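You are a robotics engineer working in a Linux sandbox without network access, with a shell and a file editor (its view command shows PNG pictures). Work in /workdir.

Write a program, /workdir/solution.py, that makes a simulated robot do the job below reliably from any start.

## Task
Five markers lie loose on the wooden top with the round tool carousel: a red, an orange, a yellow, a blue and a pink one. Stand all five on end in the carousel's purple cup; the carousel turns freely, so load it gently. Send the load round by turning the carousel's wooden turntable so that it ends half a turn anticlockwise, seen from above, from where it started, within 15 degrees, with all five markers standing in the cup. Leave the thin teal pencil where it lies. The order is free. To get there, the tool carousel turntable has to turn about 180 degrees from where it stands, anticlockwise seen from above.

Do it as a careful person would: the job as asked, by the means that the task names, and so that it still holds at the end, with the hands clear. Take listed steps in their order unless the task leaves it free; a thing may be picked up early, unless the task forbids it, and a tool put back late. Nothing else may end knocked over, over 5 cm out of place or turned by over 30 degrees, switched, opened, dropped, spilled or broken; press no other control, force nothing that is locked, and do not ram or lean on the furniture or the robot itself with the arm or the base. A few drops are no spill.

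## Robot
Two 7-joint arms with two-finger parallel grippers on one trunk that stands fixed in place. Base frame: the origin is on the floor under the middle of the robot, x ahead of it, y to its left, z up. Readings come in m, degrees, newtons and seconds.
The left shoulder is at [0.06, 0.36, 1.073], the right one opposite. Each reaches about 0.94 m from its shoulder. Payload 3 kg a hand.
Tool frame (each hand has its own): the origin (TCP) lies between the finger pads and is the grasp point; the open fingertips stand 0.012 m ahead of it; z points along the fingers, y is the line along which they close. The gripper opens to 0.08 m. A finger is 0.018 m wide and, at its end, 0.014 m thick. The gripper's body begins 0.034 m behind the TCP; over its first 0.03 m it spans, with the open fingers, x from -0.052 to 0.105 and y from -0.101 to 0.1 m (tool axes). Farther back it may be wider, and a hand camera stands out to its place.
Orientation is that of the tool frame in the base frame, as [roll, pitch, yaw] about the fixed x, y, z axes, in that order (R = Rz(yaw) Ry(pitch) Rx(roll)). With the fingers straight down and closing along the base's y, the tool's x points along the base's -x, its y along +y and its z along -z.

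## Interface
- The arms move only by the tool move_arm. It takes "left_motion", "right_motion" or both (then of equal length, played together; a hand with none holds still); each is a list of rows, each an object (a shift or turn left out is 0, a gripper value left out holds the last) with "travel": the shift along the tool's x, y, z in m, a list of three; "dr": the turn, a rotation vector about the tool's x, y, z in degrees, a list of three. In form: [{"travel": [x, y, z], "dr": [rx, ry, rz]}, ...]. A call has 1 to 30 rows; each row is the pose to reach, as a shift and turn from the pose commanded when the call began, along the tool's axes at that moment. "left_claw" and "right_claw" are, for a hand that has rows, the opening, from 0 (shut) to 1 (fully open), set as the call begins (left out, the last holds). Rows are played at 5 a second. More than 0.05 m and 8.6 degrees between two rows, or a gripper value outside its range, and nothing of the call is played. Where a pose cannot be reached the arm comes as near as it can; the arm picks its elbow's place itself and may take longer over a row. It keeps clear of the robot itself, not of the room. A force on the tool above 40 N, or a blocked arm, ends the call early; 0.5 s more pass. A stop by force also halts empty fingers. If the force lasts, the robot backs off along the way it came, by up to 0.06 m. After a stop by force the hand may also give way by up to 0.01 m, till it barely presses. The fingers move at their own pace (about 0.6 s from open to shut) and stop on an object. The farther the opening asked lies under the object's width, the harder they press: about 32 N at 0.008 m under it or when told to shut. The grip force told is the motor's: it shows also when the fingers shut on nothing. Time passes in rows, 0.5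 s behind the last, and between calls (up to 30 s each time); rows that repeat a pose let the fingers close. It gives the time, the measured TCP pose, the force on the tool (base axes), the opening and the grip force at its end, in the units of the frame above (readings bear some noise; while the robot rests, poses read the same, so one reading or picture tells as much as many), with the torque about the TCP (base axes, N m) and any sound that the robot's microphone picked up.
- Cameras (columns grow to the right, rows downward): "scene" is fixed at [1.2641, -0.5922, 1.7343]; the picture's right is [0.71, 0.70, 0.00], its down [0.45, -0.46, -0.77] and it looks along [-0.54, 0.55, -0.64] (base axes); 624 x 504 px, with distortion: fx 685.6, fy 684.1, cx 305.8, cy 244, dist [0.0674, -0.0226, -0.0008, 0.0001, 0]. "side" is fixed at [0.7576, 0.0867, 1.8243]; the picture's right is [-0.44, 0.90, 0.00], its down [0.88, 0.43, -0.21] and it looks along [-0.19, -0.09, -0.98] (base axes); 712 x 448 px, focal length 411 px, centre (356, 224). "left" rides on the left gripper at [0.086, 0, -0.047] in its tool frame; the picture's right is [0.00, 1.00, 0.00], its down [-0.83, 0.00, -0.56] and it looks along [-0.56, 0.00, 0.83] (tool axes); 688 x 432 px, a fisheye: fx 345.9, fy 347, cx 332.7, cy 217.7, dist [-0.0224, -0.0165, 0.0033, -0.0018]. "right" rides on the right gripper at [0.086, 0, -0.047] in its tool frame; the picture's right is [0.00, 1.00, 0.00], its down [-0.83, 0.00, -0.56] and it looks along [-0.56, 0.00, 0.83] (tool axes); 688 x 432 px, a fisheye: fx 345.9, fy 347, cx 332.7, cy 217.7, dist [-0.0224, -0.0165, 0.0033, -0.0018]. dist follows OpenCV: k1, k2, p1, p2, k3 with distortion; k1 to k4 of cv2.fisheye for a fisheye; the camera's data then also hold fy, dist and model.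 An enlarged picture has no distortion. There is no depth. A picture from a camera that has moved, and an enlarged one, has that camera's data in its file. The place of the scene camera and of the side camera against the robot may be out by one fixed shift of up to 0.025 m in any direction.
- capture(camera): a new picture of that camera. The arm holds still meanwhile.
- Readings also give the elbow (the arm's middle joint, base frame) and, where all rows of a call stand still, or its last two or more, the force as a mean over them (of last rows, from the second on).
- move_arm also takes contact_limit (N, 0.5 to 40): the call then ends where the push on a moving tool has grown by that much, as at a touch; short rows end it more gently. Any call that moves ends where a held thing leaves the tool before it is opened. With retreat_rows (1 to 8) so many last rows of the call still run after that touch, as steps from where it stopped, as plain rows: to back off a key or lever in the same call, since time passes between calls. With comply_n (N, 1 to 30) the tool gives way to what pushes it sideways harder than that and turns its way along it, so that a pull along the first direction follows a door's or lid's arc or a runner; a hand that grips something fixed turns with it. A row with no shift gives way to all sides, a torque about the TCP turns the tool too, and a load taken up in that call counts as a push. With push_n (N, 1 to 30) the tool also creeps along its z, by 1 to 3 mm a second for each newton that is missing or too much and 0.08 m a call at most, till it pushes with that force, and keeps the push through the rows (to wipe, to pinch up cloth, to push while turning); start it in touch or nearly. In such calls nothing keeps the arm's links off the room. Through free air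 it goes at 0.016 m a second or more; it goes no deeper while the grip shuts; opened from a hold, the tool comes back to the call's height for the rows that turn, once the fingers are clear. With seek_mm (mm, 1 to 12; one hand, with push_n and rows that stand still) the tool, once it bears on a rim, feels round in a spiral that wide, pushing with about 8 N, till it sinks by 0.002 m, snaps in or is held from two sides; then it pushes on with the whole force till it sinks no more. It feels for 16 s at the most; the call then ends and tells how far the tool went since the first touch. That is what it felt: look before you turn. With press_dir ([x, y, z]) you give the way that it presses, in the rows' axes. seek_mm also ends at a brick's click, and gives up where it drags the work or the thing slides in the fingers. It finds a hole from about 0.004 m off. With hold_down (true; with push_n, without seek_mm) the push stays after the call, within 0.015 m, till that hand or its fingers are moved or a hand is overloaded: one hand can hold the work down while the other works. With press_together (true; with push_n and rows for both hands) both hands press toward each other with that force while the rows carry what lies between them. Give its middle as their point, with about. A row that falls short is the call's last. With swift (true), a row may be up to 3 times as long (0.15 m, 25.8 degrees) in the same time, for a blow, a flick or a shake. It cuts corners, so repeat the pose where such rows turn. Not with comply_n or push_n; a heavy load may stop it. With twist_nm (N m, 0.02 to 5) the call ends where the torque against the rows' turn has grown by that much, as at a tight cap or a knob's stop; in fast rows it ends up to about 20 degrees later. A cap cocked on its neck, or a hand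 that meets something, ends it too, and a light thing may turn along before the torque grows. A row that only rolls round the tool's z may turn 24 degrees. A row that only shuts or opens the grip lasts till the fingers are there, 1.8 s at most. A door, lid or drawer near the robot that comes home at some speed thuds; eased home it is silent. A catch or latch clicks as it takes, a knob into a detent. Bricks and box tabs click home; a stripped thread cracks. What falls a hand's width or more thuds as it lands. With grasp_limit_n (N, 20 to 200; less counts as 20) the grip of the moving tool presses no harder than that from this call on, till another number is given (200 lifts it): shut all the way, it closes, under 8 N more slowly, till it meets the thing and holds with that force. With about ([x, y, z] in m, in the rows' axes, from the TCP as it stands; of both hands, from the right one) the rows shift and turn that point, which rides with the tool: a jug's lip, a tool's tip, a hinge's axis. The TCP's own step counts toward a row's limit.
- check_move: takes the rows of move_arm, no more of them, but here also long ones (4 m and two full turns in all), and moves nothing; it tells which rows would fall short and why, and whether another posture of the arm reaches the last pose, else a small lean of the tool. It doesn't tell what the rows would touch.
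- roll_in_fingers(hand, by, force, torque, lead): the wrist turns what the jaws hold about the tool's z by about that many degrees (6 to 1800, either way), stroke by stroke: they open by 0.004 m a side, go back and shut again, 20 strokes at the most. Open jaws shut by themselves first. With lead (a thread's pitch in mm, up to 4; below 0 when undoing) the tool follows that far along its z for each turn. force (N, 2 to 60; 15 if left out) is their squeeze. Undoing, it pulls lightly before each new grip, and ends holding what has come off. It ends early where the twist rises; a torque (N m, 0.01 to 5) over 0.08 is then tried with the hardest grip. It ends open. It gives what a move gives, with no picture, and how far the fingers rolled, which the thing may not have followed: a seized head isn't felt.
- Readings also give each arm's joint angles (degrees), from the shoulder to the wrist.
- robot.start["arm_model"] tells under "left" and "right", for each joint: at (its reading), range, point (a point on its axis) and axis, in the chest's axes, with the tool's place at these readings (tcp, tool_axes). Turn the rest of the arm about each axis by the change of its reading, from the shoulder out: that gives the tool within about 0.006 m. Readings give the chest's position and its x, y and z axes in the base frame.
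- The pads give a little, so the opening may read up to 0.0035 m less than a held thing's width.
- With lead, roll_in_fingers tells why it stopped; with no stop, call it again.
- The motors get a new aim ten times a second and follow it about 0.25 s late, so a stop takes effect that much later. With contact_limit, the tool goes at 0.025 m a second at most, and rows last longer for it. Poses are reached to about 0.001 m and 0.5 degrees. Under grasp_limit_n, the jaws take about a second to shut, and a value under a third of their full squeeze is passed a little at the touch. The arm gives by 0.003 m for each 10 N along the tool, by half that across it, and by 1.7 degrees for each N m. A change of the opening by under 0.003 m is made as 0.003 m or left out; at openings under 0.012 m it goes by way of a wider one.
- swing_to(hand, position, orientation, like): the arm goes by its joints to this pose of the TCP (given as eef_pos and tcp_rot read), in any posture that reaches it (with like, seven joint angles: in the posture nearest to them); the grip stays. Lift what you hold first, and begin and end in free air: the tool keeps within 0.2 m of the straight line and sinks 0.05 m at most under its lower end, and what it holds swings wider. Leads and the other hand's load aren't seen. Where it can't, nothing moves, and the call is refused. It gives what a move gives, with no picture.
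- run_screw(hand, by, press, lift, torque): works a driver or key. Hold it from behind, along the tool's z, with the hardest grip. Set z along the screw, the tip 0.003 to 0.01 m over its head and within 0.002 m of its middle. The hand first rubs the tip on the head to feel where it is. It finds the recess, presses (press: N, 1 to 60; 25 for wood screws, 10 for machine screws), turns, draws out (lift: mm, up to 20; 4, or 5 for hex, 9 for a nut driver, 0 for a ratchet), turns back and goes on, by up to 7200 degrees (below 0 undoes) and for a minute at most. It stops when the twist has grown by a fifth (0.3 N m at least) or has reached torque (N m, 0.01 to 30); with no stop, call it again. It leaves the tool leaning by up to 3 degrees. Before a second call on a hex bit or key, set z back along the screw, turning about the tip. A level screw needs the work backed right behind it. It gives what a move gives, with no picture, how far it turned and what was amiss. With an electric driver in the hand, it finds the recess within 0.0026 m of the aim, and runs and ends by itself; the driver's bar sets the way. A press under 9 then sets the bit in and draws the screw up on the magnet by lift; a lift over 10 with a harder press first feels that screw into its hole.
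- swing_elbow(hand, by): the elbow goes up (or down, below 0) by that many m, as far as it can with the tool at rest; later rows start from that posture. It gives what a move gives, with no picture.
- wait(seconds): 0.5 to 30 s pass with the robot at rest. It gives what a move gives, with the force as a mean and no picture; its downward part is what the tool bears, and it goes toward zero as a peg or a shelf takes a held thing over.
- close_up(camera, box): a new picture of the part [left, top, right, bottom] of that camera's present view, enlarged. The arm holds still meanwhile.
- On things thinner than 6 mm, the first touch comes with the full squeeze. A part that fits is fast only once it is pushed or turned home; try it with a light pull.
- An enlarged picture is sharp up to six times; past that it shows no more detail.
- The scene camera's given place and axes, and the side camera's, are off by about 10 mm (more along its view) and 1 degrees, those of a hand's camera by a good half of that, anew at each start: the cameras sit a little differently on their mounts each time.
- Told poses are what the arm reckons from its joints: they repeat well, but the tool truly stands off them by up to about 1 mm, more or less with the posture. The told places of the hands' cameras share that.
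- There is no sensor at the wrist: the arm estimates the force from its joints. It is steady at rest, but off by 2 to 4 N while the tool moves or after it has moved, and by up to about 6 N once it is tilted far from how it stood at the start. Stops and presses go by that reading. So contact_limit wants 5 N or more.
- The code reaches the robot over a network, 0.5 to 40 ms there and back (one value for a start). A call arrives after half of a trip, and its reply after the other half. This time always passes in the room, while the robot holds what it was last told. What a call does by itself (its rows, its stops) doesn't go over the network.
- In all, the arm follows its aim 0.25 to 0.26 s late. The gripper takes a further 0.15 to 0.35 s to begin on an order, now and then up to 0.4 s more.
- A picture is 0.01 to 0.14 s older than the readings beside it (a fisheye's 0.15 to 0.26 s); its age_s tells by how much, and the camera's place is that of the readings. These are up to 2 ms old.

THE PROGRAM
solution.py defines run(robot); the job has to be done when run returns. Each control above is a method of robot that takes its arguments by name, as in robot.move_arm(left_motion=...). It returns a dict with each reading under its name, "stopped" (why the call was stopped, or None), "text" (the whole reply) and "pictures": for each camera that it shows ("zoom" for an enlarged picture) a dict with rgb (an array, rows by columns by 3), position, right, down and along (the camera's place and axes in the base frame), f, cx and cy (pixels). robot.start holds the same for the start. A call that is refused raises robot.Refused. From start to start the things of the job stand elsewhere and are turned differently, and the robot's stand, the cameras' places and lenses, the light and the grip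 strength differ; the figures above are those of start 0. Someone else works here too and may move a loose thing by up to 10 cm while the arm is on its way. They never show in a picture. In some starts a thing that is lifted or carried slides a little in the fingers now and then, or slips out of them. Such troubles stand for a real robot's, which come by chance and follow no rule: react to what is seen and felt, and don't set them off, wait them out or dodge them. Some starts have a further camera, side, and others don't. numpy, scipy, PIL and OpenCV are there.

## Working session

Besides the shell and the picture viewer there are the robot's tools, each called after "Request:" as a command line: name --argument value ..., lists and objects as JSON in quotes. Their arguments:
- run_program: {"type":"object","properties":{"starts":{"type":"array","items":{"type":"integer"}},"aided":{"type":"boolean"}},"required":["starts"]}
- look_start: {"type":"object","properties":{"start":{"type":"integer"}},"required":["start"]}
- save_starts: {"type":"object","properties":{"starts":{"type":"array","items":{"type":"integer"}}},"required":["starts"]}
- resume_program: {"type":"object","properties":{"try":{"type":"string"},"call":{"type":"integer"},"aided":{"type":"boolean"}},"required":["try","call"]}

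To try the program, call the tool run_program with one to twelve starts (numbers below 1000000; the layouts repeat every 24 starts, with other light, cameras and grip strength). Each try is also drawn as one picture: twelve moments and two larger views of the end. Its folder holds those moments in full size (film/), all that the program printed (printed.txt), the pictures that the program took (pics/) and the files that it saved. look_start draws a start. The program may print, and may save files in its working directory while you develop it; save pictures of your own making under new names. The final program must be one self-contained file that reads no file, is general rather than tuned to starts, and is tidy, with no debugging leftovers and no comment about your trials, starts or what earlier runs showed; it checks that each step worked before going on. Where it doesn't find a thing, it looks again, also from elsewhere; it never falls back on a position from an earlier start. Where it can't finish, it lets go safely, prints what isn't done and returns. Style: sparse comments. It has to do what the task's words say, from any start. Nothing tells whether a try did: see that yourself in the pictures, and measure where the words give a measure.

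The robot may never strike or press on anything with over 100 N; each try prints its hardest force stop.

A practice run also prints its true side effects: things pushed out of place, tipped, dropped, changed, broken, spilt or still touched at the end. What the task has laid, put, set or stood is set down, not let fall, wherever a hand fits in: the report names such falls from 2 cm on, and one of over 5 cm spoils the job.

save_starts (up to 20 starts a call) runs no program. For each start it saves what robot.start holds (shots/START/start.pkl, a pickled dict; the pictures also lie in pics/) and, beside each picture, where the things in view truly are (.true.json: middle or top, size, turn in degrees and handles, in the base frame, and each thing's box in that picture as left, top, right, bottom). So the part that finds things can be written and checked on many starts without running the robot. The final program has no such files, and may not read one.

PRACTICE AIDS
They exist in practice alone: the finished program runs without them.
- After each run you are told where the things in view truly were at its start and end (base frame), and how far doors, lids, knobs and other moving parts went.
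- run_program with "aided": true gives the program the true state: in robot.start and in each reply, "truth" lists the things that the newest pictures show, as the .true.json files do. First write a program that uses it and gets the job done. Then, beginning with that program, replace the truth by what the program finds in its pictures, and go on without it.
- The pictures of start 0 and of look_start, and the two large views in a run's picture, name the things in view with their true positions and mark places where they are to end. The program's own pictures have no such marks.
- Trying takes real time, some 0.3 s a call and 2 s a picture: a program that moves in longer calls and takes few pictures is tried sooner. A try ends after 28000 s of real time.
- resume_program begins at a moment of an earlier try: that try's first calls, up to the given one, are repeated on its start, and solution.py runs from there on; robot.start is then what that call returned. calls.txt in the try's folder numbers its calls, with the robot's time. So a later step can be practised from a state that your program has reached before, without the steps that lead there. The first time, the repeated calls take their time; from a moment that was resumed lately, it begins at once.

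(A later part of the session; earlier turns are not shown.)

```bash
cd /workdir && ls && cat src/a_base.py src/b_view.py
```

```text
build.py
dev
mk.sh
pics
runs
shots
solution.py
src
start0
"""Stand five markers in the carousel's purple cup, then turn the carousel half a turn."""
import copy
import itertools
import time
from collections import namedtuple

import cv2
import numpy as np
from scipy import ndimage
from scipy.spatial.transform import Rotation

UP = np.array([0.0, 0.0, 1.0])
COLOURS = ("red", "orange", "yellow", "blue", "pink")

# Sizes in m; heights are above the wooden top.
LENGTH, RADIUS, LYING = 0.138, 0.0063, 0.0055
BAND_OFFSET, BAND_HALF = 0.0355, 0.0148  # the black grip of a marker
PENCIL_LENGTH, PENCIL_RADIUS = 0.128, 0.0038  # without its bare tip
CUP_ORBIT, CUP_OUTER, CUP_INNER, CUP_TAPER = 0.068, 0.0356, 0.0328, 0.0016
DISC_TOP, CUP_FLOOR, CUP_RIM = 0.0252, 0.030, 0.110
DISC_RADIUS, PEG_ORBIT, PEG_TOP = 0.118, 0.105, 0.072
KNOB_RADIUS, KNOB_FOOT, KNOB_TOP = 0.0143, 0.198, 0.224
CUPS = ("purple", "clay", "teal", "mustard")  # anticlockwise
FINGER_TIP, FINGER_HALF = 0.0115, 0.009

Rod = namedtuple("Rod", "centre axis")


def say(*what):  # DEV
    print(*what, file=open("dev.txt", "a"))  # DEV


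def unit(v):
    return v / (np.linalg.norm(v, axis=-1, keepdims=True) + 1e-12)


def size(v):
    return np.linalg.norm(v, axis=-1)


def heading(angle):
    angle = np.asarray(angle, float)
    return np.stack([np.cos(angle), np.sin(angle), np.zeros_like(angle)], -1)


def wrap(angle):
    return (angle + np.pi) % (2 * np.pi) - np.pi


def turn(vector):
    return Rotation.from_rotvec(vector).as_matrix()


def turn_between(a, b):
    """Rotation vector, in base axes, that takes the frames a to the frames b."""
    return Rotation.from_matrix(b @ np.swapaxes(a, -1, -2)).as_rotvec()


def apply(matrix, vector):
    return (matrix @ vector[..., None])[..., 0]


def grid(*axes):
    return [a.ravel() for a in np.meshgrid(*axes, indexing="ij")]


def beads(a, b, radius, step):
    """Spheres (x, y, z, r) along the line from a to b."""
    points = np.linspace(a, b, int(size(np.subtract(b, a)) / step) + 2)
    return np.c_[points, np.full(len(points), radius)]


def ring(centre, orbit, radius, count):
    points = centre + orbit * heading(np.arange(count) * 2 * np.pi / count)
    return np.c_[points, np.full(count, radius)]


def ends(rod, inset=0.0):
    half = rod.axis * (LENGTH / 2 - inset)
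    return rod.centre - half, rod.centre + half


def moved(rod, rot, pos):
    return Rod(pos + rot @ rod.centre, rot @ rod.axis)


def like(rod, other):
    """The same rod, pointing the way of the other."""
    return Rod(rod.centre, rod.axis * (1 if rod.axis @ other.axis >= 0 else -1))


def apart(rod, other):
    """How far the ends of two rods are from each other."""
    return size(np.subtract(ends(like(rod, other)), ends(other))).max()


def rod_distance(points, rod):
    offset = points - rod.centre
    along = np.clip(offset @ rod.axis, -LENGTH / 2, LENGTH / 2)
    return size(offset - along[..., None] * rod.axis)


class Carousel(namedtuple("Carousel", "base angle")):
    """base: the axis at the height of the wooden top; angle: bearing of the purple cup."""

    def cup(self, index=0):
        return self.base + CUP_ORBIT * heading(self.angle + index * np.pi / 2)

    def peg(self):
        return self.base + PEG_ORBIT * heading(self.angle + 0.75 * np.pi)

    def hides(self, points, eye):
        """Whether a cup, the post, its knob or the peg stands between each point and the eye."""
        walls = [(self.cup(i), CUP_OUTER, DISC_TOP, CUP_RIM) for i in range(4)]
        walls += [(self.base, 0.009, DISC_TOP, KNOB_FOOT), (self.base, KNOB_RADIUS + 0.001, KNOB_FOOT, KNOB_TOP),
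                  (self.peg(), 0.008, DISC_TOP, PEG_TOP)]
        x, y, z = np.moveaxis(points - self.base, -1, 0)
        dx, dy, dz = np.moveaxis(eye - points, -1, 0)
        run = dx * dx + dy * dy + 1e-12
        hidden = np.zeros(x.shape, bool)
        for centre, radius, low, high in walls:
            u, v = x - (centre - self.base)[0], y - (centre - self.base)[1]
            nearest = -(u * dx + v * dy) / run
            square = nearest ** 2 - (u * u + v * v - radius ** 2) / run
            for t in nearest + np.multiply.outer([-1, 1], np.sqrt(np.abs(square))):
                hidden |= (square > 0) & (t > 0) & (np.abs(z + t * dz - (low + high) / 2) < (high - low) / 2)
        return hidden

    def spheres(self):
        parts = [ring(self.base + UP * 0.016, DISC_RADIUS - 0.01, 0.011, 44),
                 beads(self.peg() + UP * DISC_TOP, self.peg() + UP * (PEG_TOP - 0.005), 0.008, 0.012),
                 beads(self.base + UP * CUP_RIM, self.base + UP * KNOB_FOOT, 0.009, 0.012),
                 [[*(self.base + UP * (KNOB_TOP - 0.013)), 0.018]]]
        for index in range(4):
            cup = self.cup(index)
            parts.append(ring(cup + UP * (CUP_RIM - 0.002), CUP_OUTER - 0.0015, 0.003, 20))
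            parts.append(beads(cup + UP * 0.035, cup + UP * (CUP_RIM - 0.034), CUP_OUTER + 0.001, 0.02))
        return np.vstack(parts)


class Press(namedtuple("Press", "base angle")):
    """The eyelet press; base lies under its ram and angle is the bearing of its column."""

    def place(self, local):
        return self.base + np.asarray(local) @ turn(UP * self.angle).T

    def spheres(self):
        bars = [((-0.035, y, 0.004), (0.11, y, 0.004), 0.026) for y in (-0.035, 0, 0.035)]
        bars += [((0.08, 0, 0.02), (0.08, 0, 0.175), 0.04), ((-0.005, 0, 0.16), (0.08, 0, 0.16), 0.045),
                 ((0, 0, 0.02), (0, 0, 0.25), 0.025), ((0.02, -0.036, 0.16), (0.052, -0.036, 0.39), 0.027)]
        return np.vstack([beads(*self.place([a, b]), radius, 0.025) for a, b, radius in bars])


class Arm:
    """Kinematics of one arm, for many postures at once."""

    def __init__(self, name, start):
        model = start["arm_model"][name]
        chest, origin = np.array(start["chest axes"]), np.array(start["chest position"])
        self.name = name
        self.zero = np.radians(model["at"])
        self.low, self.high = np.radians(model["range"]).T
        self.points = origin + np.array(model["point"]) @ chest
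        self.axes = unit(np.array(model["axis"]) @ chest)
        self.tcp = origin + np.array(model["tcp"]) @ chest
        self.tool = Rotation.from_matrix((np.array(model["tool_axes"]) @ chest).T).as_matrix()
        self.skews = np.cross(np.eye(3), self.axes[:, None])
        self.shoulder = self.points[0]
        self.mirror = np.sign(self.axes[0, 2])
        self.forearm = np.sign((self.points[3] - self.points[4]) @ self.axes[4])

    def forward(self, q):
        rot, shift = np.tile(np.eye(3), (len(q), 1, 1)), np.zeros((len(q), 3))
        points, axes = np.empty((2, len(q), 7, 3))
        for i, skew in enumerate(self.skews):
            axes[:, i], points[:, i] = rot @ self.axes[i], rot @ self.points[i] + shift
            angle = (q[:, i] - self.zero[i])[:, None, None]
            rot = rot @ (np.eye(3) + np.sin(angle) * skew + (1 - np.cos(angle)) * (skew @ skew))
            shift = points[:, i] - rot @ self.points[i]
        return rot @ self.tool, rot @ self.tcp + shift, points, axes

    def strain(self, q):
        """How awkward a posture is, and the gradient of that."""
        half = (self.high - self.low) / 2
        u = (q - (self.high + self.low) / 2) / half
        weight = np.array([0.03, 0.03, 0.25, 0.0, 0.05, 0.0, 0.0])
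        return (u ** 8 + weight * q ** 2).sum(1), 8 * u ** 7 / half + 2 * weight * q

    def solve(self, rot, pos, q, steps=8, relax=0.0, swing=0.0):
        """Postures near q that reach the poses, and whether they do so well inside the joint ranges."""
        low, high = self.low + 0.06, self.high - 0.06
        low[3] = np.radians(35)  # the arm is stretched a little below this
        for step in range(steps + 1):
            now, tcp, points, axes = self.forward(q)
            error = np.c_[pos - tcp, 0.3 * turn_between(now, rot)]
            if step == steps:
                return q, size(error) < 5e-4
            jac = np.concatenate([np.cross(axes, tcp[:, None] - points), 0.3 * axes], 2)
            drift = (step < steps - 4) * (swing * np.eye(7)[2] - relax * self.strain(q)[1].clip(-0.5, 0.5))
            jac_t = np.swapaxes(jac, 1, 2)
            damping = (1e-5 + 0.03 * size(error) ** 2)[:, None, None] * np.eye(6)
            move = drift + apply(jac, np.linalg.solve(jac_t @ jac + damping,
                                                      (error - apply(jac_t, drift))[..., None])[..., 0])
            move /= np.maximum(1, np.abs(move).max(1, keepdims=True) / 0.5)
            q = np.clip(q + move, low, high)

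    def reach(self, rot, pos):
        """The easiest posture for each pose, and its strain (infinite where there is none)."""
        seeds = np.tile(np.radians([0.0, 15, 0, 90, 0, 75, 0]), (3, len(pos), 1))
        ahead = pos - self.shoulder
        seeds[:, :, 0] = np.arctan2(ahead[:, 1], ahead[:, 0]) * self.mirror
        seeds[:, :, 6] = (self.low[6] + self.high[6]) / 2 + np.radians([[-110], [0], [110]])
        q, good = self.solve(np.tile(rot, (3, 1, 1)), np.tile(pos, (3, 1)), seeds.reshape(-1, 7), 22, 0.6)
        cost = np.where(good, self.strain(q)[0], np.inf).reshape(3, -1)
        best = cost.argmin(0), np.arange(len(pos))
        return q.reshape(3, -1, 7)[best], cost[best]

    def spheres(self, q):
        """One sphere round the hand, then spheres round the links; the forearm bows out along the wrist's axis."""
        rot, tcp, points, axes = self.forward(q)
        elbow, wrist, back = points[:, 3], points[:, 4], -rot[:, :, 2]
        parts = [(tcp + 0.07 * back, 0.125), ((self.shoulder + elbow) / 2, 0.09), (elbow, 0.11)]
        parts += [(tcp + d * back, r) for d, r in ((0.16, 0.049), (0.2, 0.055), (0.245, 0.052))]
        parts += [(wrist + d * self.forearm * axes[:, 4] + side * self.mirror * axes[:, 5], r) for d, side, r in (
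            (0, -0.005, 0.056), (0, 0.04, 0.054), (0, 0.08, 0.055), (0.06, 0.085, 0.044), (0.12, 0.07, 0.044),
            (0.18, 0.035, 0.055), (0.24, 0, 0.06), (0.31, 0, 0.064))]
        return np.stack([np.c_[p, np.full(len(q), r)] for p, r in parts], 1)


def hand_boxes(opening):
    """Corners (low, high) of boxes round the fingers, body and camera, in the tool frame."""
    w = opening / 2
    fingers = [[[-FINGER_HALF, w, -0.008], [FINGER_HALF, w + 0.014, FINGER_TIP]],
               [[-0.0105, w, -0.02], [0.0105, w + 0.021, -0.008]],
               [[-0.0105, w, -0.036], [0.0105, w + 0.027, -0.02]]]
    body = np.array([[[-0.021, -0.102, -0.075], [0.021, 0.102, -0.034]],
                     [[-0.032, -0.104, -0.112], [0.032, 0.104, -0.075]],
                     [[-0.045, -0.104, -0.16], [0.045, 0.104, -0.112]],
                     [[-0.052, -0.017, -0.084], [-0.028, 0.017, -0.046]],
                     [[0.03, -0.007, -0.098], [0.08, 0.007, -0.066]],
                     [[0.074, -0.014, -0.085], [0.098, 0.014, -0.05]],
                     [[0.09, -0.014, -0.08], [0.108, 0.014, -0.06]]])
    mirrored = np.sort(np.array(fingers) * [1, -1, 1], axis=1)
    return np.concatenate([fingers, mirrored, body + [[-0.003], [0.003]]]).astype(np.float32)


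def hand_gap(rot, pos, opening, spheres):
    """Distance of the hand from the spheres, pose by pose (exact up to 5 cm)."""
    gap = np.full(len(pos), 0.05)
    middle = pos - 0.07 * rot[:, :, 2]
    pose, sphere = np.nonzero(size(spheres[None, :, :3] - middle[:, None]) < 0.185 + spheres[:, 3])
    local = np.einsum("nji,nj->in", rot[pose], spheres[sphere, :3] - pos[pose]).astype(np.float32)
    nearest = np.full(len(pose), np.inf, np.float32)
    for low, high in hand_boxes(opening)[..., None]:
        out = np.maximum(np.maximum(low - local, local - high), 0)
        nearest = np.minimum(nearest, (out * out).sum(0))
    np.minimum.at(gap, pose, np.sqrt(nearest) - spheres[sphere, 3])
    return gap


def hand_floor(rot, pos, opening):
    """Height of the hand's lowest point."""
    boxes = hand_boxes(opening)
    middle, half = boxes.mean(1), (boxes[:, 1] - boxes[:, 0]) / 2
    return pos[:, 2] + (rot[:, 2] @ middle.T - np.abs(rot[:, 2]) @ half.T).min(1)


def sphere_gap(a, b):
    """Least distance of each set of spheres in a (n, m, 4) from the spheres b."""
    square = (a[..., :3] ** 2).sum(-1)[..., None] + (b[:, :3] ** 2).sum(-1) - 2 * a[..., :3] @ b[:, :3].T
    return (np.sqrt(np.maximum(square, 0)) - a[..., 3:] - b[:, 3]).min((1, 2))
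from a_base import *  # DEV


# Typical chroma of each material, lit and shaded, once the wooden top is balanced to WOOD.
WOOD = np.array([205.0, 160.0, 115.0])
CHROMA = {
    "red": [(0.72, 0.0), (0.58, -0.02)],
    "orange": [(0.63, 0.26), (0.72, 0.23)],
    "yellow": [(0.47, 0.53), (0.37, 0.46), (0.55, 0.53)],
    "blue": [(-0.39, -0.38), (-0.28, -0.26), (-0.40, -0.50)],
    "pink": [(0.36, -0.15), (0.26, -0.22), (0.44, -0.12)],
    "pencil": [(-0.53, 0.0), (-0.42, 0.04)],
    "purple": [(-0.15, -0.28), (0.0, -0.17), (-0.19, -0.42)],
    "clay": [(0.51, 0.10), (0.65, 0.11)],
    "teal": [(-0.23, 0.03), (-0.06, 0.09)],
    "mustard": [(0.40, 0.34), (0.50, 0.41)],
    "green": [(-0.16, 0.31), (-0.28, 0.22), (-0.03, 0.31)],
    "wood": [(0.32, 0.19), (0.43, 0.24), (0.51, 0.28)],
    "grey": [(0.04, 0.0), (0.18, 0.07), (-0.03, -0.04), (0.3, 0.06)],
}


def chroma(rgb):
    r, g, b = np.moveaxis(rgb + np.float32(5), -1, 0)
    return np.stack([r - (g + b) / 2, 0.866 * (g - b)], -1) / np.maximum(np.maximum(r, g), b)[..., None]


def colour_tables():
    """For each material, its likelihood over a 201 x 201 grid of chroma values."""
    cells = np.stack(grid(*[np.linspace(-1, 1, 201)] * 2), -1)
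    near = {name: np.exp(-np.min([size(cells - c) for c in centres], 0) ** 2 / 0.006)
            for name, centres in CHROMA.items()}
    total = sum(near.values()) + 1e-4
    tables = {name: (value / total).astype(np.float32) for name, value in near.items()}
    tables["backdrop"] = sum(tables[name] for name in (*CUPS, "wood"))
    return tables


TABLES = colour_tables()


def lookup(image, pixels):
    flat = pixels.reshape(-1, 2).astype(np.float32)
    padded = np.resize(flat, (len(flat) // 1024 + 1, 1024, 2))
    values = cv2.remap(image, padded, None, cv2.INTER_LINEAR).reshape(padded.size // 2, -1)
    return values[:len(flat)].reshape(pixels.shape[:-1] + image.shape[2:])


class Camera:
    """What is learnt about one camera: its colour balance and the error of its mount."""

    def __init__(self, name, picture):
        self.name, self.on_hand = name, name in ("left", "right")
        self.error = np.zeros(6)
        self.doubt = np.array([0.004] * 3 + [0.008] * 3 if self.on_hand else [0.02] * 3 + [0.015] * 3)
        pixels = picture["rgb"][::3, ::3].reshape(-1, 3).astype(np.float32)
        wood = pixels[size(chroma(pixels) - chroma(WOOD)) < 0.13]
        self.gain = np.ones(3)
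        if len(wood) > 500:
            gain = WOOD / np.median(wood[wood.sum(1) >= np.median(wood.sum(1))], 0)
            self.gain = gain / gain.mean()


class View:
    """One picture, with the geometry of its camera."""

    def __init__(self, camera, picture):
        self.camera, self.picture = camera, picture
        self.rgb = cv2.GaussianBlur(picture["rgb"] * camera.gain.astype(np.float32), (0, 0), 0.7)
        cell = np.rint(chroma(self.rgb) * 100 + 100).astype(np.int32)
        self.cells = cell[..., 0] * 201 + cell[..., 1]
        brightness = self.rgb.max(-1)
        dark = np.clip(3.0 - 6.0 * brightness / np.percentile(brightness[::4, ::4], 80), 0, 1).astype(np.float32)
        self.maps = {"black": dark * TABLES["grey"][self.cells], "backdrop": (1 - dark) * TABLES["backdrop"][self.cells]}
        self.axes = np.stack([picture[key] for key in ("right", "down", "along")], 1)

    @property
    def eye(self):
        return self.picture["position"] + self.axes @ self.camera.error[:3]

    def project(self, points, error=None):
        error = self.camera.error if error is None else error
        picture, axes = self.picture, self.axes @ turn(error[3:])
        x, y, z = np.moveaxis((points - (picture["position"] + self.axes @ error[:3])) @ axes, -1, 0)
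        k = picture.get("dist", np.zeros(5))
        if picture.get("model") == "fisheye":
            r = np.sqrt(x * x + y * y) + 1e-9
            t = np.arctan2(r, z)
            t2 = t * t
            scale = t * (1 + t2 * (k[0] + t2 * (k[1] + t2 * (k[2] + t2 * k[3])))) / r
            x, y, seen = x * scale, y * scale, t < 1.02
        else:
            x, y, seen = x / np.maximum(z, 1e-3), y / np.maximum(z, 1e-3), z > 0.01
            r2 = x * x + y * y
            scale, seen = 1 + r2 * (k[0] + r2 * (k[1] + r2 * k[4])), seen & (r2 < 2)
            x, y = (x * scale + 2 * k[2] * x * y + k[3] * (r2 + 2 * x * x),
                    y * scale + 2 * k[3] * x * y + k[2] * (r2 + 2 * y * y))
        pixels = np.stack([picture["cx"] + picture["f"] * x, picture["cy"] + picture.get("fy", picture["f"]) * y], -1)
        return np.where(seen[..., None], pixels, -1e4)

    def inside(self, pixels, margin=0):
        height, width = self.cells.shape
        u, v = pixels[..., 0], pixels[..., 1]
        return (u >= margin) & (v >= margin) & (u <= width - 1 - margin) & (v <= height - 1 - margin)

    def sample(self, material, pixels):
        """Likelihood of the material at the pixels; zero outside the picture."""
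        if material not in self.maps:
            self.maps[material] = TABLES[material][self.cells]
        return lookup(self.maps[material], pixels)
```

```bash
cd /workdir && cat src/b_find.py
```

```text
from b_view import *  # DEV


def support(views, material, points):
    """Mean likelihood of the material at the points, over the views that hold them."""
    total = count = 0.0
    for view in views:
        pixels = view.project(points)
        total, count = total + view.sample(material, pixels), count + view.inside(pixels)
    return total / (count + 0.5)


def spot_carousel(views):
    """Rough place of the carousel, where the four cup colours stand in their order, and how sure that is."""
    step = 0.0135
    axes = np.arange(0.15, 1.2, step), np.arange(-0.65, 0.65, step), np.arange(0.6, 1.05, 0.02)
    points = np.stack(grid(*axes), -1)
    shape = [len(a) for a in axes]
    votes = [np.log(0.03 + ndimage.uniform_filter(support(views, cup, points + UP * 0.08).reshape(shape), (5, 5, 1)))
             for cup in CUPS]
    best = (-np.inf, None)
    for angle in np.radians(range(0, 360, 12)):
        shifts = np.rint(-CUP_ORBIT * heading(angle + np.arange(4) * np.pi / 2) / step).astype(int)
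        score = sum(np.roll(vote, shift, (0, 1, 2)) for vote, shift in zip(votes, shifts)) / 4
        if score.max() > best[0]:
            best = score.max(), Carousel(points[score.argmax()], angle)
    return best[1], np.exp(best[0])


def climb(score, start, spread, rounds=10, count=120):
    """Maximises score over parameter vectors by drawing round the best ones so far."""
    rng = np.random.default_rng(1)
    elite = np.atleast_2d(start)
    draws = rng.normal(size=(count, elite.shape[1])) * spread
    for _ in range(rounds):
        pool = np.vstack([elite, elite[rng.integers(len(elite), size=count)] + draws])
        values = score(pool)
        order = np.argsort(-values)[:count // 8]
        elite, spread = pool[order], spread * 0.62
        draws = (0.45 * rng.normal(size=(count, len(elite))) @ (elite - elite.mean(0)) / np.sqrt(len(elite))
                 + rng.normal(size=draws.shape) * spread * 0.5)
    return elite[0], values[order[0]]


def find_press(views, level):
    """The green eyelet press, or None."""
    body = np.vstack([np.stack(grid([-0.025, 0.02, 0.06, 0.105], [-0.04, 0.04], [0.01]), -1),
                      np.stack(grid([0.065, 0.095], [-0.015, 0.015], [0.04, 0.08, 0.12, 0.17]), -1),
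                      np.stack(grid([0.0, 0.03], [-0.015, 0.015], [0.14, 0.17]), -1)])

    def score(p):
        points = np.c_[p[:, :2], np.full(len(p), level)][:, None] + body @ turn(UP * -p[:, 2:])
        return support(views, "green", points).mean(1)

    guesses = np.stack(grid(np.arange(0.2, 1.2, 0.03), np.arange(-0.7, 0.7, 0.03), np.radians(range(0, 360, 30))), -1)
    best, value = climb(score, guesses[np.argsort(-score(guesses))[:30]], np.array([0.015, 0.015, 0.25]))
    return Press(np.array([*best[:2], level]), best[2]) if value > 0.15 else None


def cup_outline(view, carousel, index):
    """Unhidden points on the outline of one cup, with their pixels and outward normals in the picture."""
    cup, eye = carousel.cup(index), view.eye
    toward = (eye - cup)[:2]
    bearing, half = np.arctan2(toward[1], toward[0]), np.arccos(min(1, CUP_OUTER / size(toward)))
    angle = np.linspace(-np.pi, np.pi, 44, endpoint=False)
    height = np.where(np.abs(angle) < half, DISC_TOP, CUP_RIM)
    along = heading(bearing + angle + np.pi / 2)
    if half > 0.6:
        side, rise = grid([-half, half], np.linspace(DISC_TOP + 0.008, CUP_RIM - 0.008, 8))
        angle, height, along = np.r_[angle, side], np.r_[height, rise], np.vstack([along, np.tile(UP, (16, 1))])
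    radius = np.interp(height, [DISC_TOP, CUP_RIM], [CUP_OUTER - CUP_TAPER, CUP_OUTER])
    points = cup + radius[:, None] * heading(bearing + angle) + UP * height[:, None]
    out = unit(np.cross(along, points - eye))
    out *= np.sign((out * (points - cup - UP * 0.068)).sum(1, keepdims=True))
    pixels = view.project(points)
    normals = unit(view.project(points + 1e-3 * along) - pixels)[:, ::-1] * [1, -1]
    normals *= np.sign((normals * (view.project(points + 1e-3 * out) - pixels)).sum(1, keepdims=True))
    keep = view.inside(pixels, 8) & ~carousel.hides(points + 0.003 * out, eye)
    return points[keep], pixels[keep], normals[keep]


def outline_match(view, outlines, shifts, depth):
    """How well the cups' colours end at their outlines, for each shift of those in the picture."""
    total = 0.0
    for cup, (_, pixels, normals) in zip(CUPS, outlines):
        moved = pixels + shifts[:, None]
        for step in (depth * normals, 2.5 * depth * normals):
            total = total + (view.sample(cup, moved - step) - view.sample(cup, moved + step)).sum(1)
    return total / 2


def cup_edges(view, carousel, doubt):
    """Points of the cups' outlines, where they truly show in the picture, and the normals there."""
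    outlines = [cup_outline(view, carousel, index) for index in range(4)]
    scale = view.picture["f"] / size(view.eye - carousel.base - UP * CUP_RIM)
    shifts = np.stack(grid(*[np.linspace(-1, 1, 21) * doubt * scale] * 2), -1)
    match = outline_match(view, outlines, shifts, max(1.5, doubt * scale / 10))
    shift = shifts[match.argmax()]
    count = int(2 + 0.12 * doubt * scale)
    steps = np.arange(-count - 3, count + 4)
    found = []
    for cup, (points, pixels, normals) in zip(CUPS, outlines):
        line = (pixels + shift)[:, None] + steps[:, None] * normals[:, None]
        colour, rgb = view.sample(cup, line), lookup(view.rgb, line)
        contrast = size(np.sqrt(rgb[:, 2:]) - np.sqrt(rgb[:, :-2]))
        fall = colour[:, :-6] - colour[:, 6:]
        row, peak = np.arange(len(line)), (contrast[:, 2:-2] * fall).argmax(1)
        before, at, after = (contrast[row, peak + k] for k in (1, 2, 3))
        fine = np.clip((after - before) / np.maximum(2 * (2 * at - before - after), 1e-6), -1, 1)
        edge = line[row, peak + 3] + fine[:, None] * normals
        found.append(np.c_[points, edge, normals][fall[row, peak] > 0.3])
    found = np.vstack(found) if match.max() > 15 else np.zeros((0, 7))
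    return found[:, :3], found[:, 3:5], found[:, 5:]


def adjust(views, carousel, doubts, only_angle=False):
    """Fits the carousel's pose and the mounts of the cameras together to the cups' outlines."""
    cameras = list(dict.fromkeys(view.camera for view in views))
    prior = np.concatenate([[0.1, 0.1, 0.1, 1.0]] + [camera.doubt for camera in cameras]) ** -2.0
    free = np.s_[3:4] if only_angle else np.s_[:]
    for doubt in doubts:
        edges = [cup_edges(view, carousel, doubt) for view in views]
        local = [(points - carousel.base) @ turn(UP * carousel.angle) for points, _, _ in edges]
        state = np.concatenate([carousel.base, [carousel.angle]] + [camera.error for camera in cameras])
        for tolerance in (30, 10, 4, 2, 1.2, 1.2):
            normal, pull = np.diag(prior), prior * np.r_[np.zeros(4), state[4:]]
            for view, points, (_, pixels, normals) in zip(views, local, edges):
                own = np.r_[0:4, 4 + 6 * cameras.index(view.camera) + np.arange(6)]
                miss = np.array([((view.project(p[:3] + points @ turn(UP * p[3]).T, p[4:]) - pixels) * normals).sum(1)
                                 for p in state[own] + 1e-5 * np.eye(11, 10, -1)])
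                slope = (miss[1:] - miss[0]) / 1e-5
                weighted = slope / (1 + (miss[0] / tolerance) ** 2) ** 2 / 2.0 ** 2
                normal[np.ix_(own, own)] += weighted @ slope.T
                pull[own] += weighted @ miss[0]
                view.dev = (len(miss[0]), np.median(np.abs(miss[0])) if len(miss[0]) else 0, np.median(miss[0]) if len(miss[0]) else 0)  # DEV
            state[free] -= np.linalg.solve(normal[free, free], pull[free])
        carousel = Carousel(state[:3], state[3])
        for camera, error in zip(cameras, state[4:].reshape(-1, 6)):
            camera.error = error
    adjust.sd = np.sqrt(np.diag(np.linalg.inv(normal)))  # DEV
    return carousel


def follow_turn(views, carousel):
    """The carousel at the angle that the views show, or None where they don't show it."""
    angles = carousel.angle + np.radians(np.arange(-180, 180, 3))
    walls = np.vstack([ring(UP * height, CUP_OUTER - 0.006, 0, 8)[:, :3] for height in (0.06, CUP_RIM)])
    match = sum(support(views, cup, carousel.base + walls + CUP_ORBIT * heading(angles + index * np.pi / 2)[:, None]).mean(1)
                for index, cup in enumerate(CUPS)) / 4
    if match.max() < 0.12:
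        return None
    return adjust(views, Carousel(carousel.base, angles[match.argmax()]), [0.008, 0.003, 0.002], only_angle=True)


class Sighting:
    """Judges where a marker or the pencil lies by a set of views."""

    def __init__(self, views, colour, carousel):
        self.views, self.colour, self.carousel = views, colour, carousel
        self.length, self.radius = (PENCIL_LENGTH, PENCIL_RADIUS) if colour == "pencil" else (LENGTH, RADIUS - 0.0004)

    def evidence(self, view, rods, count):
        """A score, the share that shows the colour and the share that shows what lies behind.

        Each comes twice for each rod: with the black grip toward the one end and toward the other.
        """
        centre, axis, eye = rods.centre[:, None], rods.axis[:, None], view.eye
        sine = size(np.cross(axis, unit(centre + axis * [[-self.length / 2], [self.length / 2]] - eye))).clip(0.15, 1)
        reach = self.length / 2 + 0.8 * self.radius * np.sqrt(1 - sine ** 2) / sine
        share, beyond = (np.arange(count) + 0.5) / count, np.array([0.4, 1.2, 2.2, 3.5, 5.0]) * self.length / count / 2
        along = np.c_[reach[:, 1:] * share - reach[:, :1] * (1 - share),
                      -reach[:, :1] - beyond / sine[:, :1], reach[:, 1:] + beyond / sine[:, 1:]]
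        points = centre + along[..., None] * axis
        sight = unit(eye - points)
        across = np.cross(axis, sight)
        sine = size(across).clip(0.15, 1)
        surface = along + 0.8 * self.radius * (sight * axis).sum(-1) / sine
        grip = (np.abs(np.multiply.outer([1, -1], surface) - BAND_OFFSET) < BAND_HALF) & (self.colour != "pencil")
        weight = ~self.carousel.hides(points, eye)
        step = self.radius * across / sine[..., None]
        on = view.project(points + np.resize([0.7, -0.25, 0.25, -0.7], count + 10)[:, None] * step)
        off = view.project((points + np.resize([-1.35, 1.35, -1.8, 1.35, -1.35, 1.8], count + 10)[:, None] * step))
        colour, behind, black = (weight * view.sample(material, on) for material in (self.colour, "backdrop", "black"))
        value = np.where(grip, 0.5 * (black - colour), colour - 0.1 * black)
        value -= 0.5 * behind + weight * (0.8 * view.sample(self.colour, off) + 0.25 * grip * view.sample("black", off))
        value[..., count:] = -0.5 * colour[:, count:]
        return np.array([(value * sine ** 0.5).sum(-1), (colour * ~grip)[..., :count].sum(-1),
                         np.tile(behind[:, :count].sum(-1), (2, 1))]) / count

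    def score(self, rods, count=64):
        rods = Rod(*map(np.atleast_2d, rods))
        return sum(self.evidence(view, rods, count)[0] for view in self.views).max(0)

    def shares(self, rod):
        """Per view, how much of the rod shows its colour and how much shows what lies behind it."""
        found = np.array([self.evidence(view, Rod(rod.centre[None], rod.axis[None]), 64)[..., 0] for view in self.views])
        return found[:, 1:, found[:, 0].sum(0).argmax()].T

    def confirms(self, rod):
        colour, behind = self.shares(rod)
        return colour.max() > 0.2 and colour.sum() > 110 * self.radius * behind.sum()

    def tips(self, rod):
        """Per view, how well the upper end of the rod shows its colour."""
        rod = like(rod, Rod(None, UP))
        points = rod.centre + np.linspace(LENGTH / 2 - 0.011, LENGTH / 2 - 0.002, 4)[:, None] * rod.axis
        points = points[:, None] + np.vstack([np.eye(3), -np.eye(3)]) * 0.003
        return np.array([view.sample(self.colour, view.project(points)).mean() for view in self.views])

    def fit(self, make, start, spread, penalty=lambda p: 0.0):
        best = climb(lambda p: self.score(make(p)) - penalty(p), start, np.array(spread))[0]
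        return Rod(*(a[0] for a in make(best[None])))

    def lying(self, guesses, leash=np.inf):
        """The best place flat on the wooden top near the guesses, within the leash of the first."""
        height = self.carousel.base[2] + self.radius - 0.0002
        centre, axis = map(np.atleast_2d, guesses)
        start = np.c_[centre[:, :2], np.arctan2(axis[:, 1], axis[:, 0])]
        return self.fit(lambda p: Rod(np.c_[p[:, :2], np.full(len(p), height)], heading(p[:, 2])), start,
                        [0.006, 0.006, 0.07], lambda p: 50 * np.maximum(0, size((p - start[0]) * [1, 1, 0.07]) - leash))

    def standing(self, cup):
        """The best place with the foot on the floor of the cup."""
        floor, depth = cup + UP * (CUP_FLOOR + 0.001), CUP_RIM - CUP_FLOOR

        def make(p):
            axis = unit(np.c_[p[:, 2:] - p[:, :2], np.full(len(p), depth)])
            return Rod(floor + np.c_[p[:, :2], np.zeros(len(p))] + axis * LENGTH / 2, axis)

        def through_wall(p):
            return 100 * np.maximum(0, size(p.reshape(-1, 2, 2)) - CUP_INNER + RADIUS - 0.001).sum(1)

        rng = np.random.default_rng(3)
        radius = (CUP_INNER - RADIUS) * rng.random((2000, 2, 1)) ** [[0.5], [0.15]]
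        draws = (radius * heading(rng.uniform(0, 2 * np.pi, (2000, 2)))[..., :2]).reshape(-1, 4)
        return self.fit(make, draws[np.argsort(-self.score(make(draws), 24))[:8]], [0.003] * 4, through_wall)

    def held(self, rot, pos, held):
        """The best place between the fingers; the marker may have slid or tipped there."""
        normal = np.cross([0, 1, 0], held.axis)
        grip = held.centre - (held.centre @ held.axis) * held.axis

        def make(p):
            axis = unit(held.axis * np.cos(p[:, 2:3]) + normal * np.sin(p[:, 2:3]) + p[:, 4:] * [0, 1, 0])
            centre = grip + normal * p[:, 1:2] + p[:, 3:4] * [0, 1, 0] + axis * (held.centre @ held.axis + p[:, :1])
            return Rod(pos + centre @ rot.T, axis @ rot.T)

        def penalty(p):
            return 0.05 * size(p / scale)

        scale = np.array([0.02, 0.004, 0.3, 0.002, 0.02])
        draws = np.random.default_rng(4).normal(size=(1500, 5)) * scale * np.linspace(0, 1.5, 1500)[:, None]
        return self.fit(make, draws[np.argsort(penalty(draws) - self.score(make(draws), 24))[:8]],
                        [0.003, 0.001, 0.03, 0.001, 0.008], penalty)

    def free(self, guesses):
        """The best place in any attitude near the guesses."""
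        def make(p):
            return Rod(p[:, :3], unit(p[:, 3:]))

        def through_top(p):
            return 100 * np.maximum(0, self.carousel.base[2] + LYING - np.minimum(*ends(make(p)))[:, 2])

        return self.fit(make, np.hstack(guesses), [0.005] * 3 + [0.06] * 3, through_top)

    def guesses(self, middle, reach, heights, step=0.004):
        """Rods through thin patches of the colour within reach of the middle, or None."""
        axes = [np.arange(-reach, reach, step)] * 2 + [heights]
        points = np.r_[middle[:2], self.carousel.base[2]] + np.stack(grid(*axes), -1)
        value = sum(view.sample(self.colour, view.project(points)) for view in self.views)
        some = np.nonzero(value > 0.3)[0]
        value[some] = sum(view.sample(self.colour, view.project(points[some]))
                          * ~self.carousel.hides(points[some], view.eye) for view in self.views)
        value = value - 1.5 * ndimage.uniform_filter(value.reshape([len(a) for a in axes]), (9, 9, 1)).ravel()
        points = points[np.argsort(-value)[:min(500, (value > 0.2).sum())]]
        if len(points) < 8:
            return None
        rng = np.random.default_rng(2)
        a, b = points[rng.integers(len(points), size=(2, 12000))]
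        keep = np.nonzero((size(b - a) > 0.02) & (size(b - a) < self.length))[0][:2500]
        a, b = a[keep], b[keep]
        slack = (self.length - size(b - a)) * rng.uniform(-0.5, 0.5, len(a))
        rods = Rod((a + b) / 2 + slack[:, None] * unit(b - a), unit(b - a))
        if not len(a):
            return None
        best = np.argsort(-self.score(rods, 16))[:6]
        return Rod(rods.centre[best], rods.axis[best])
```

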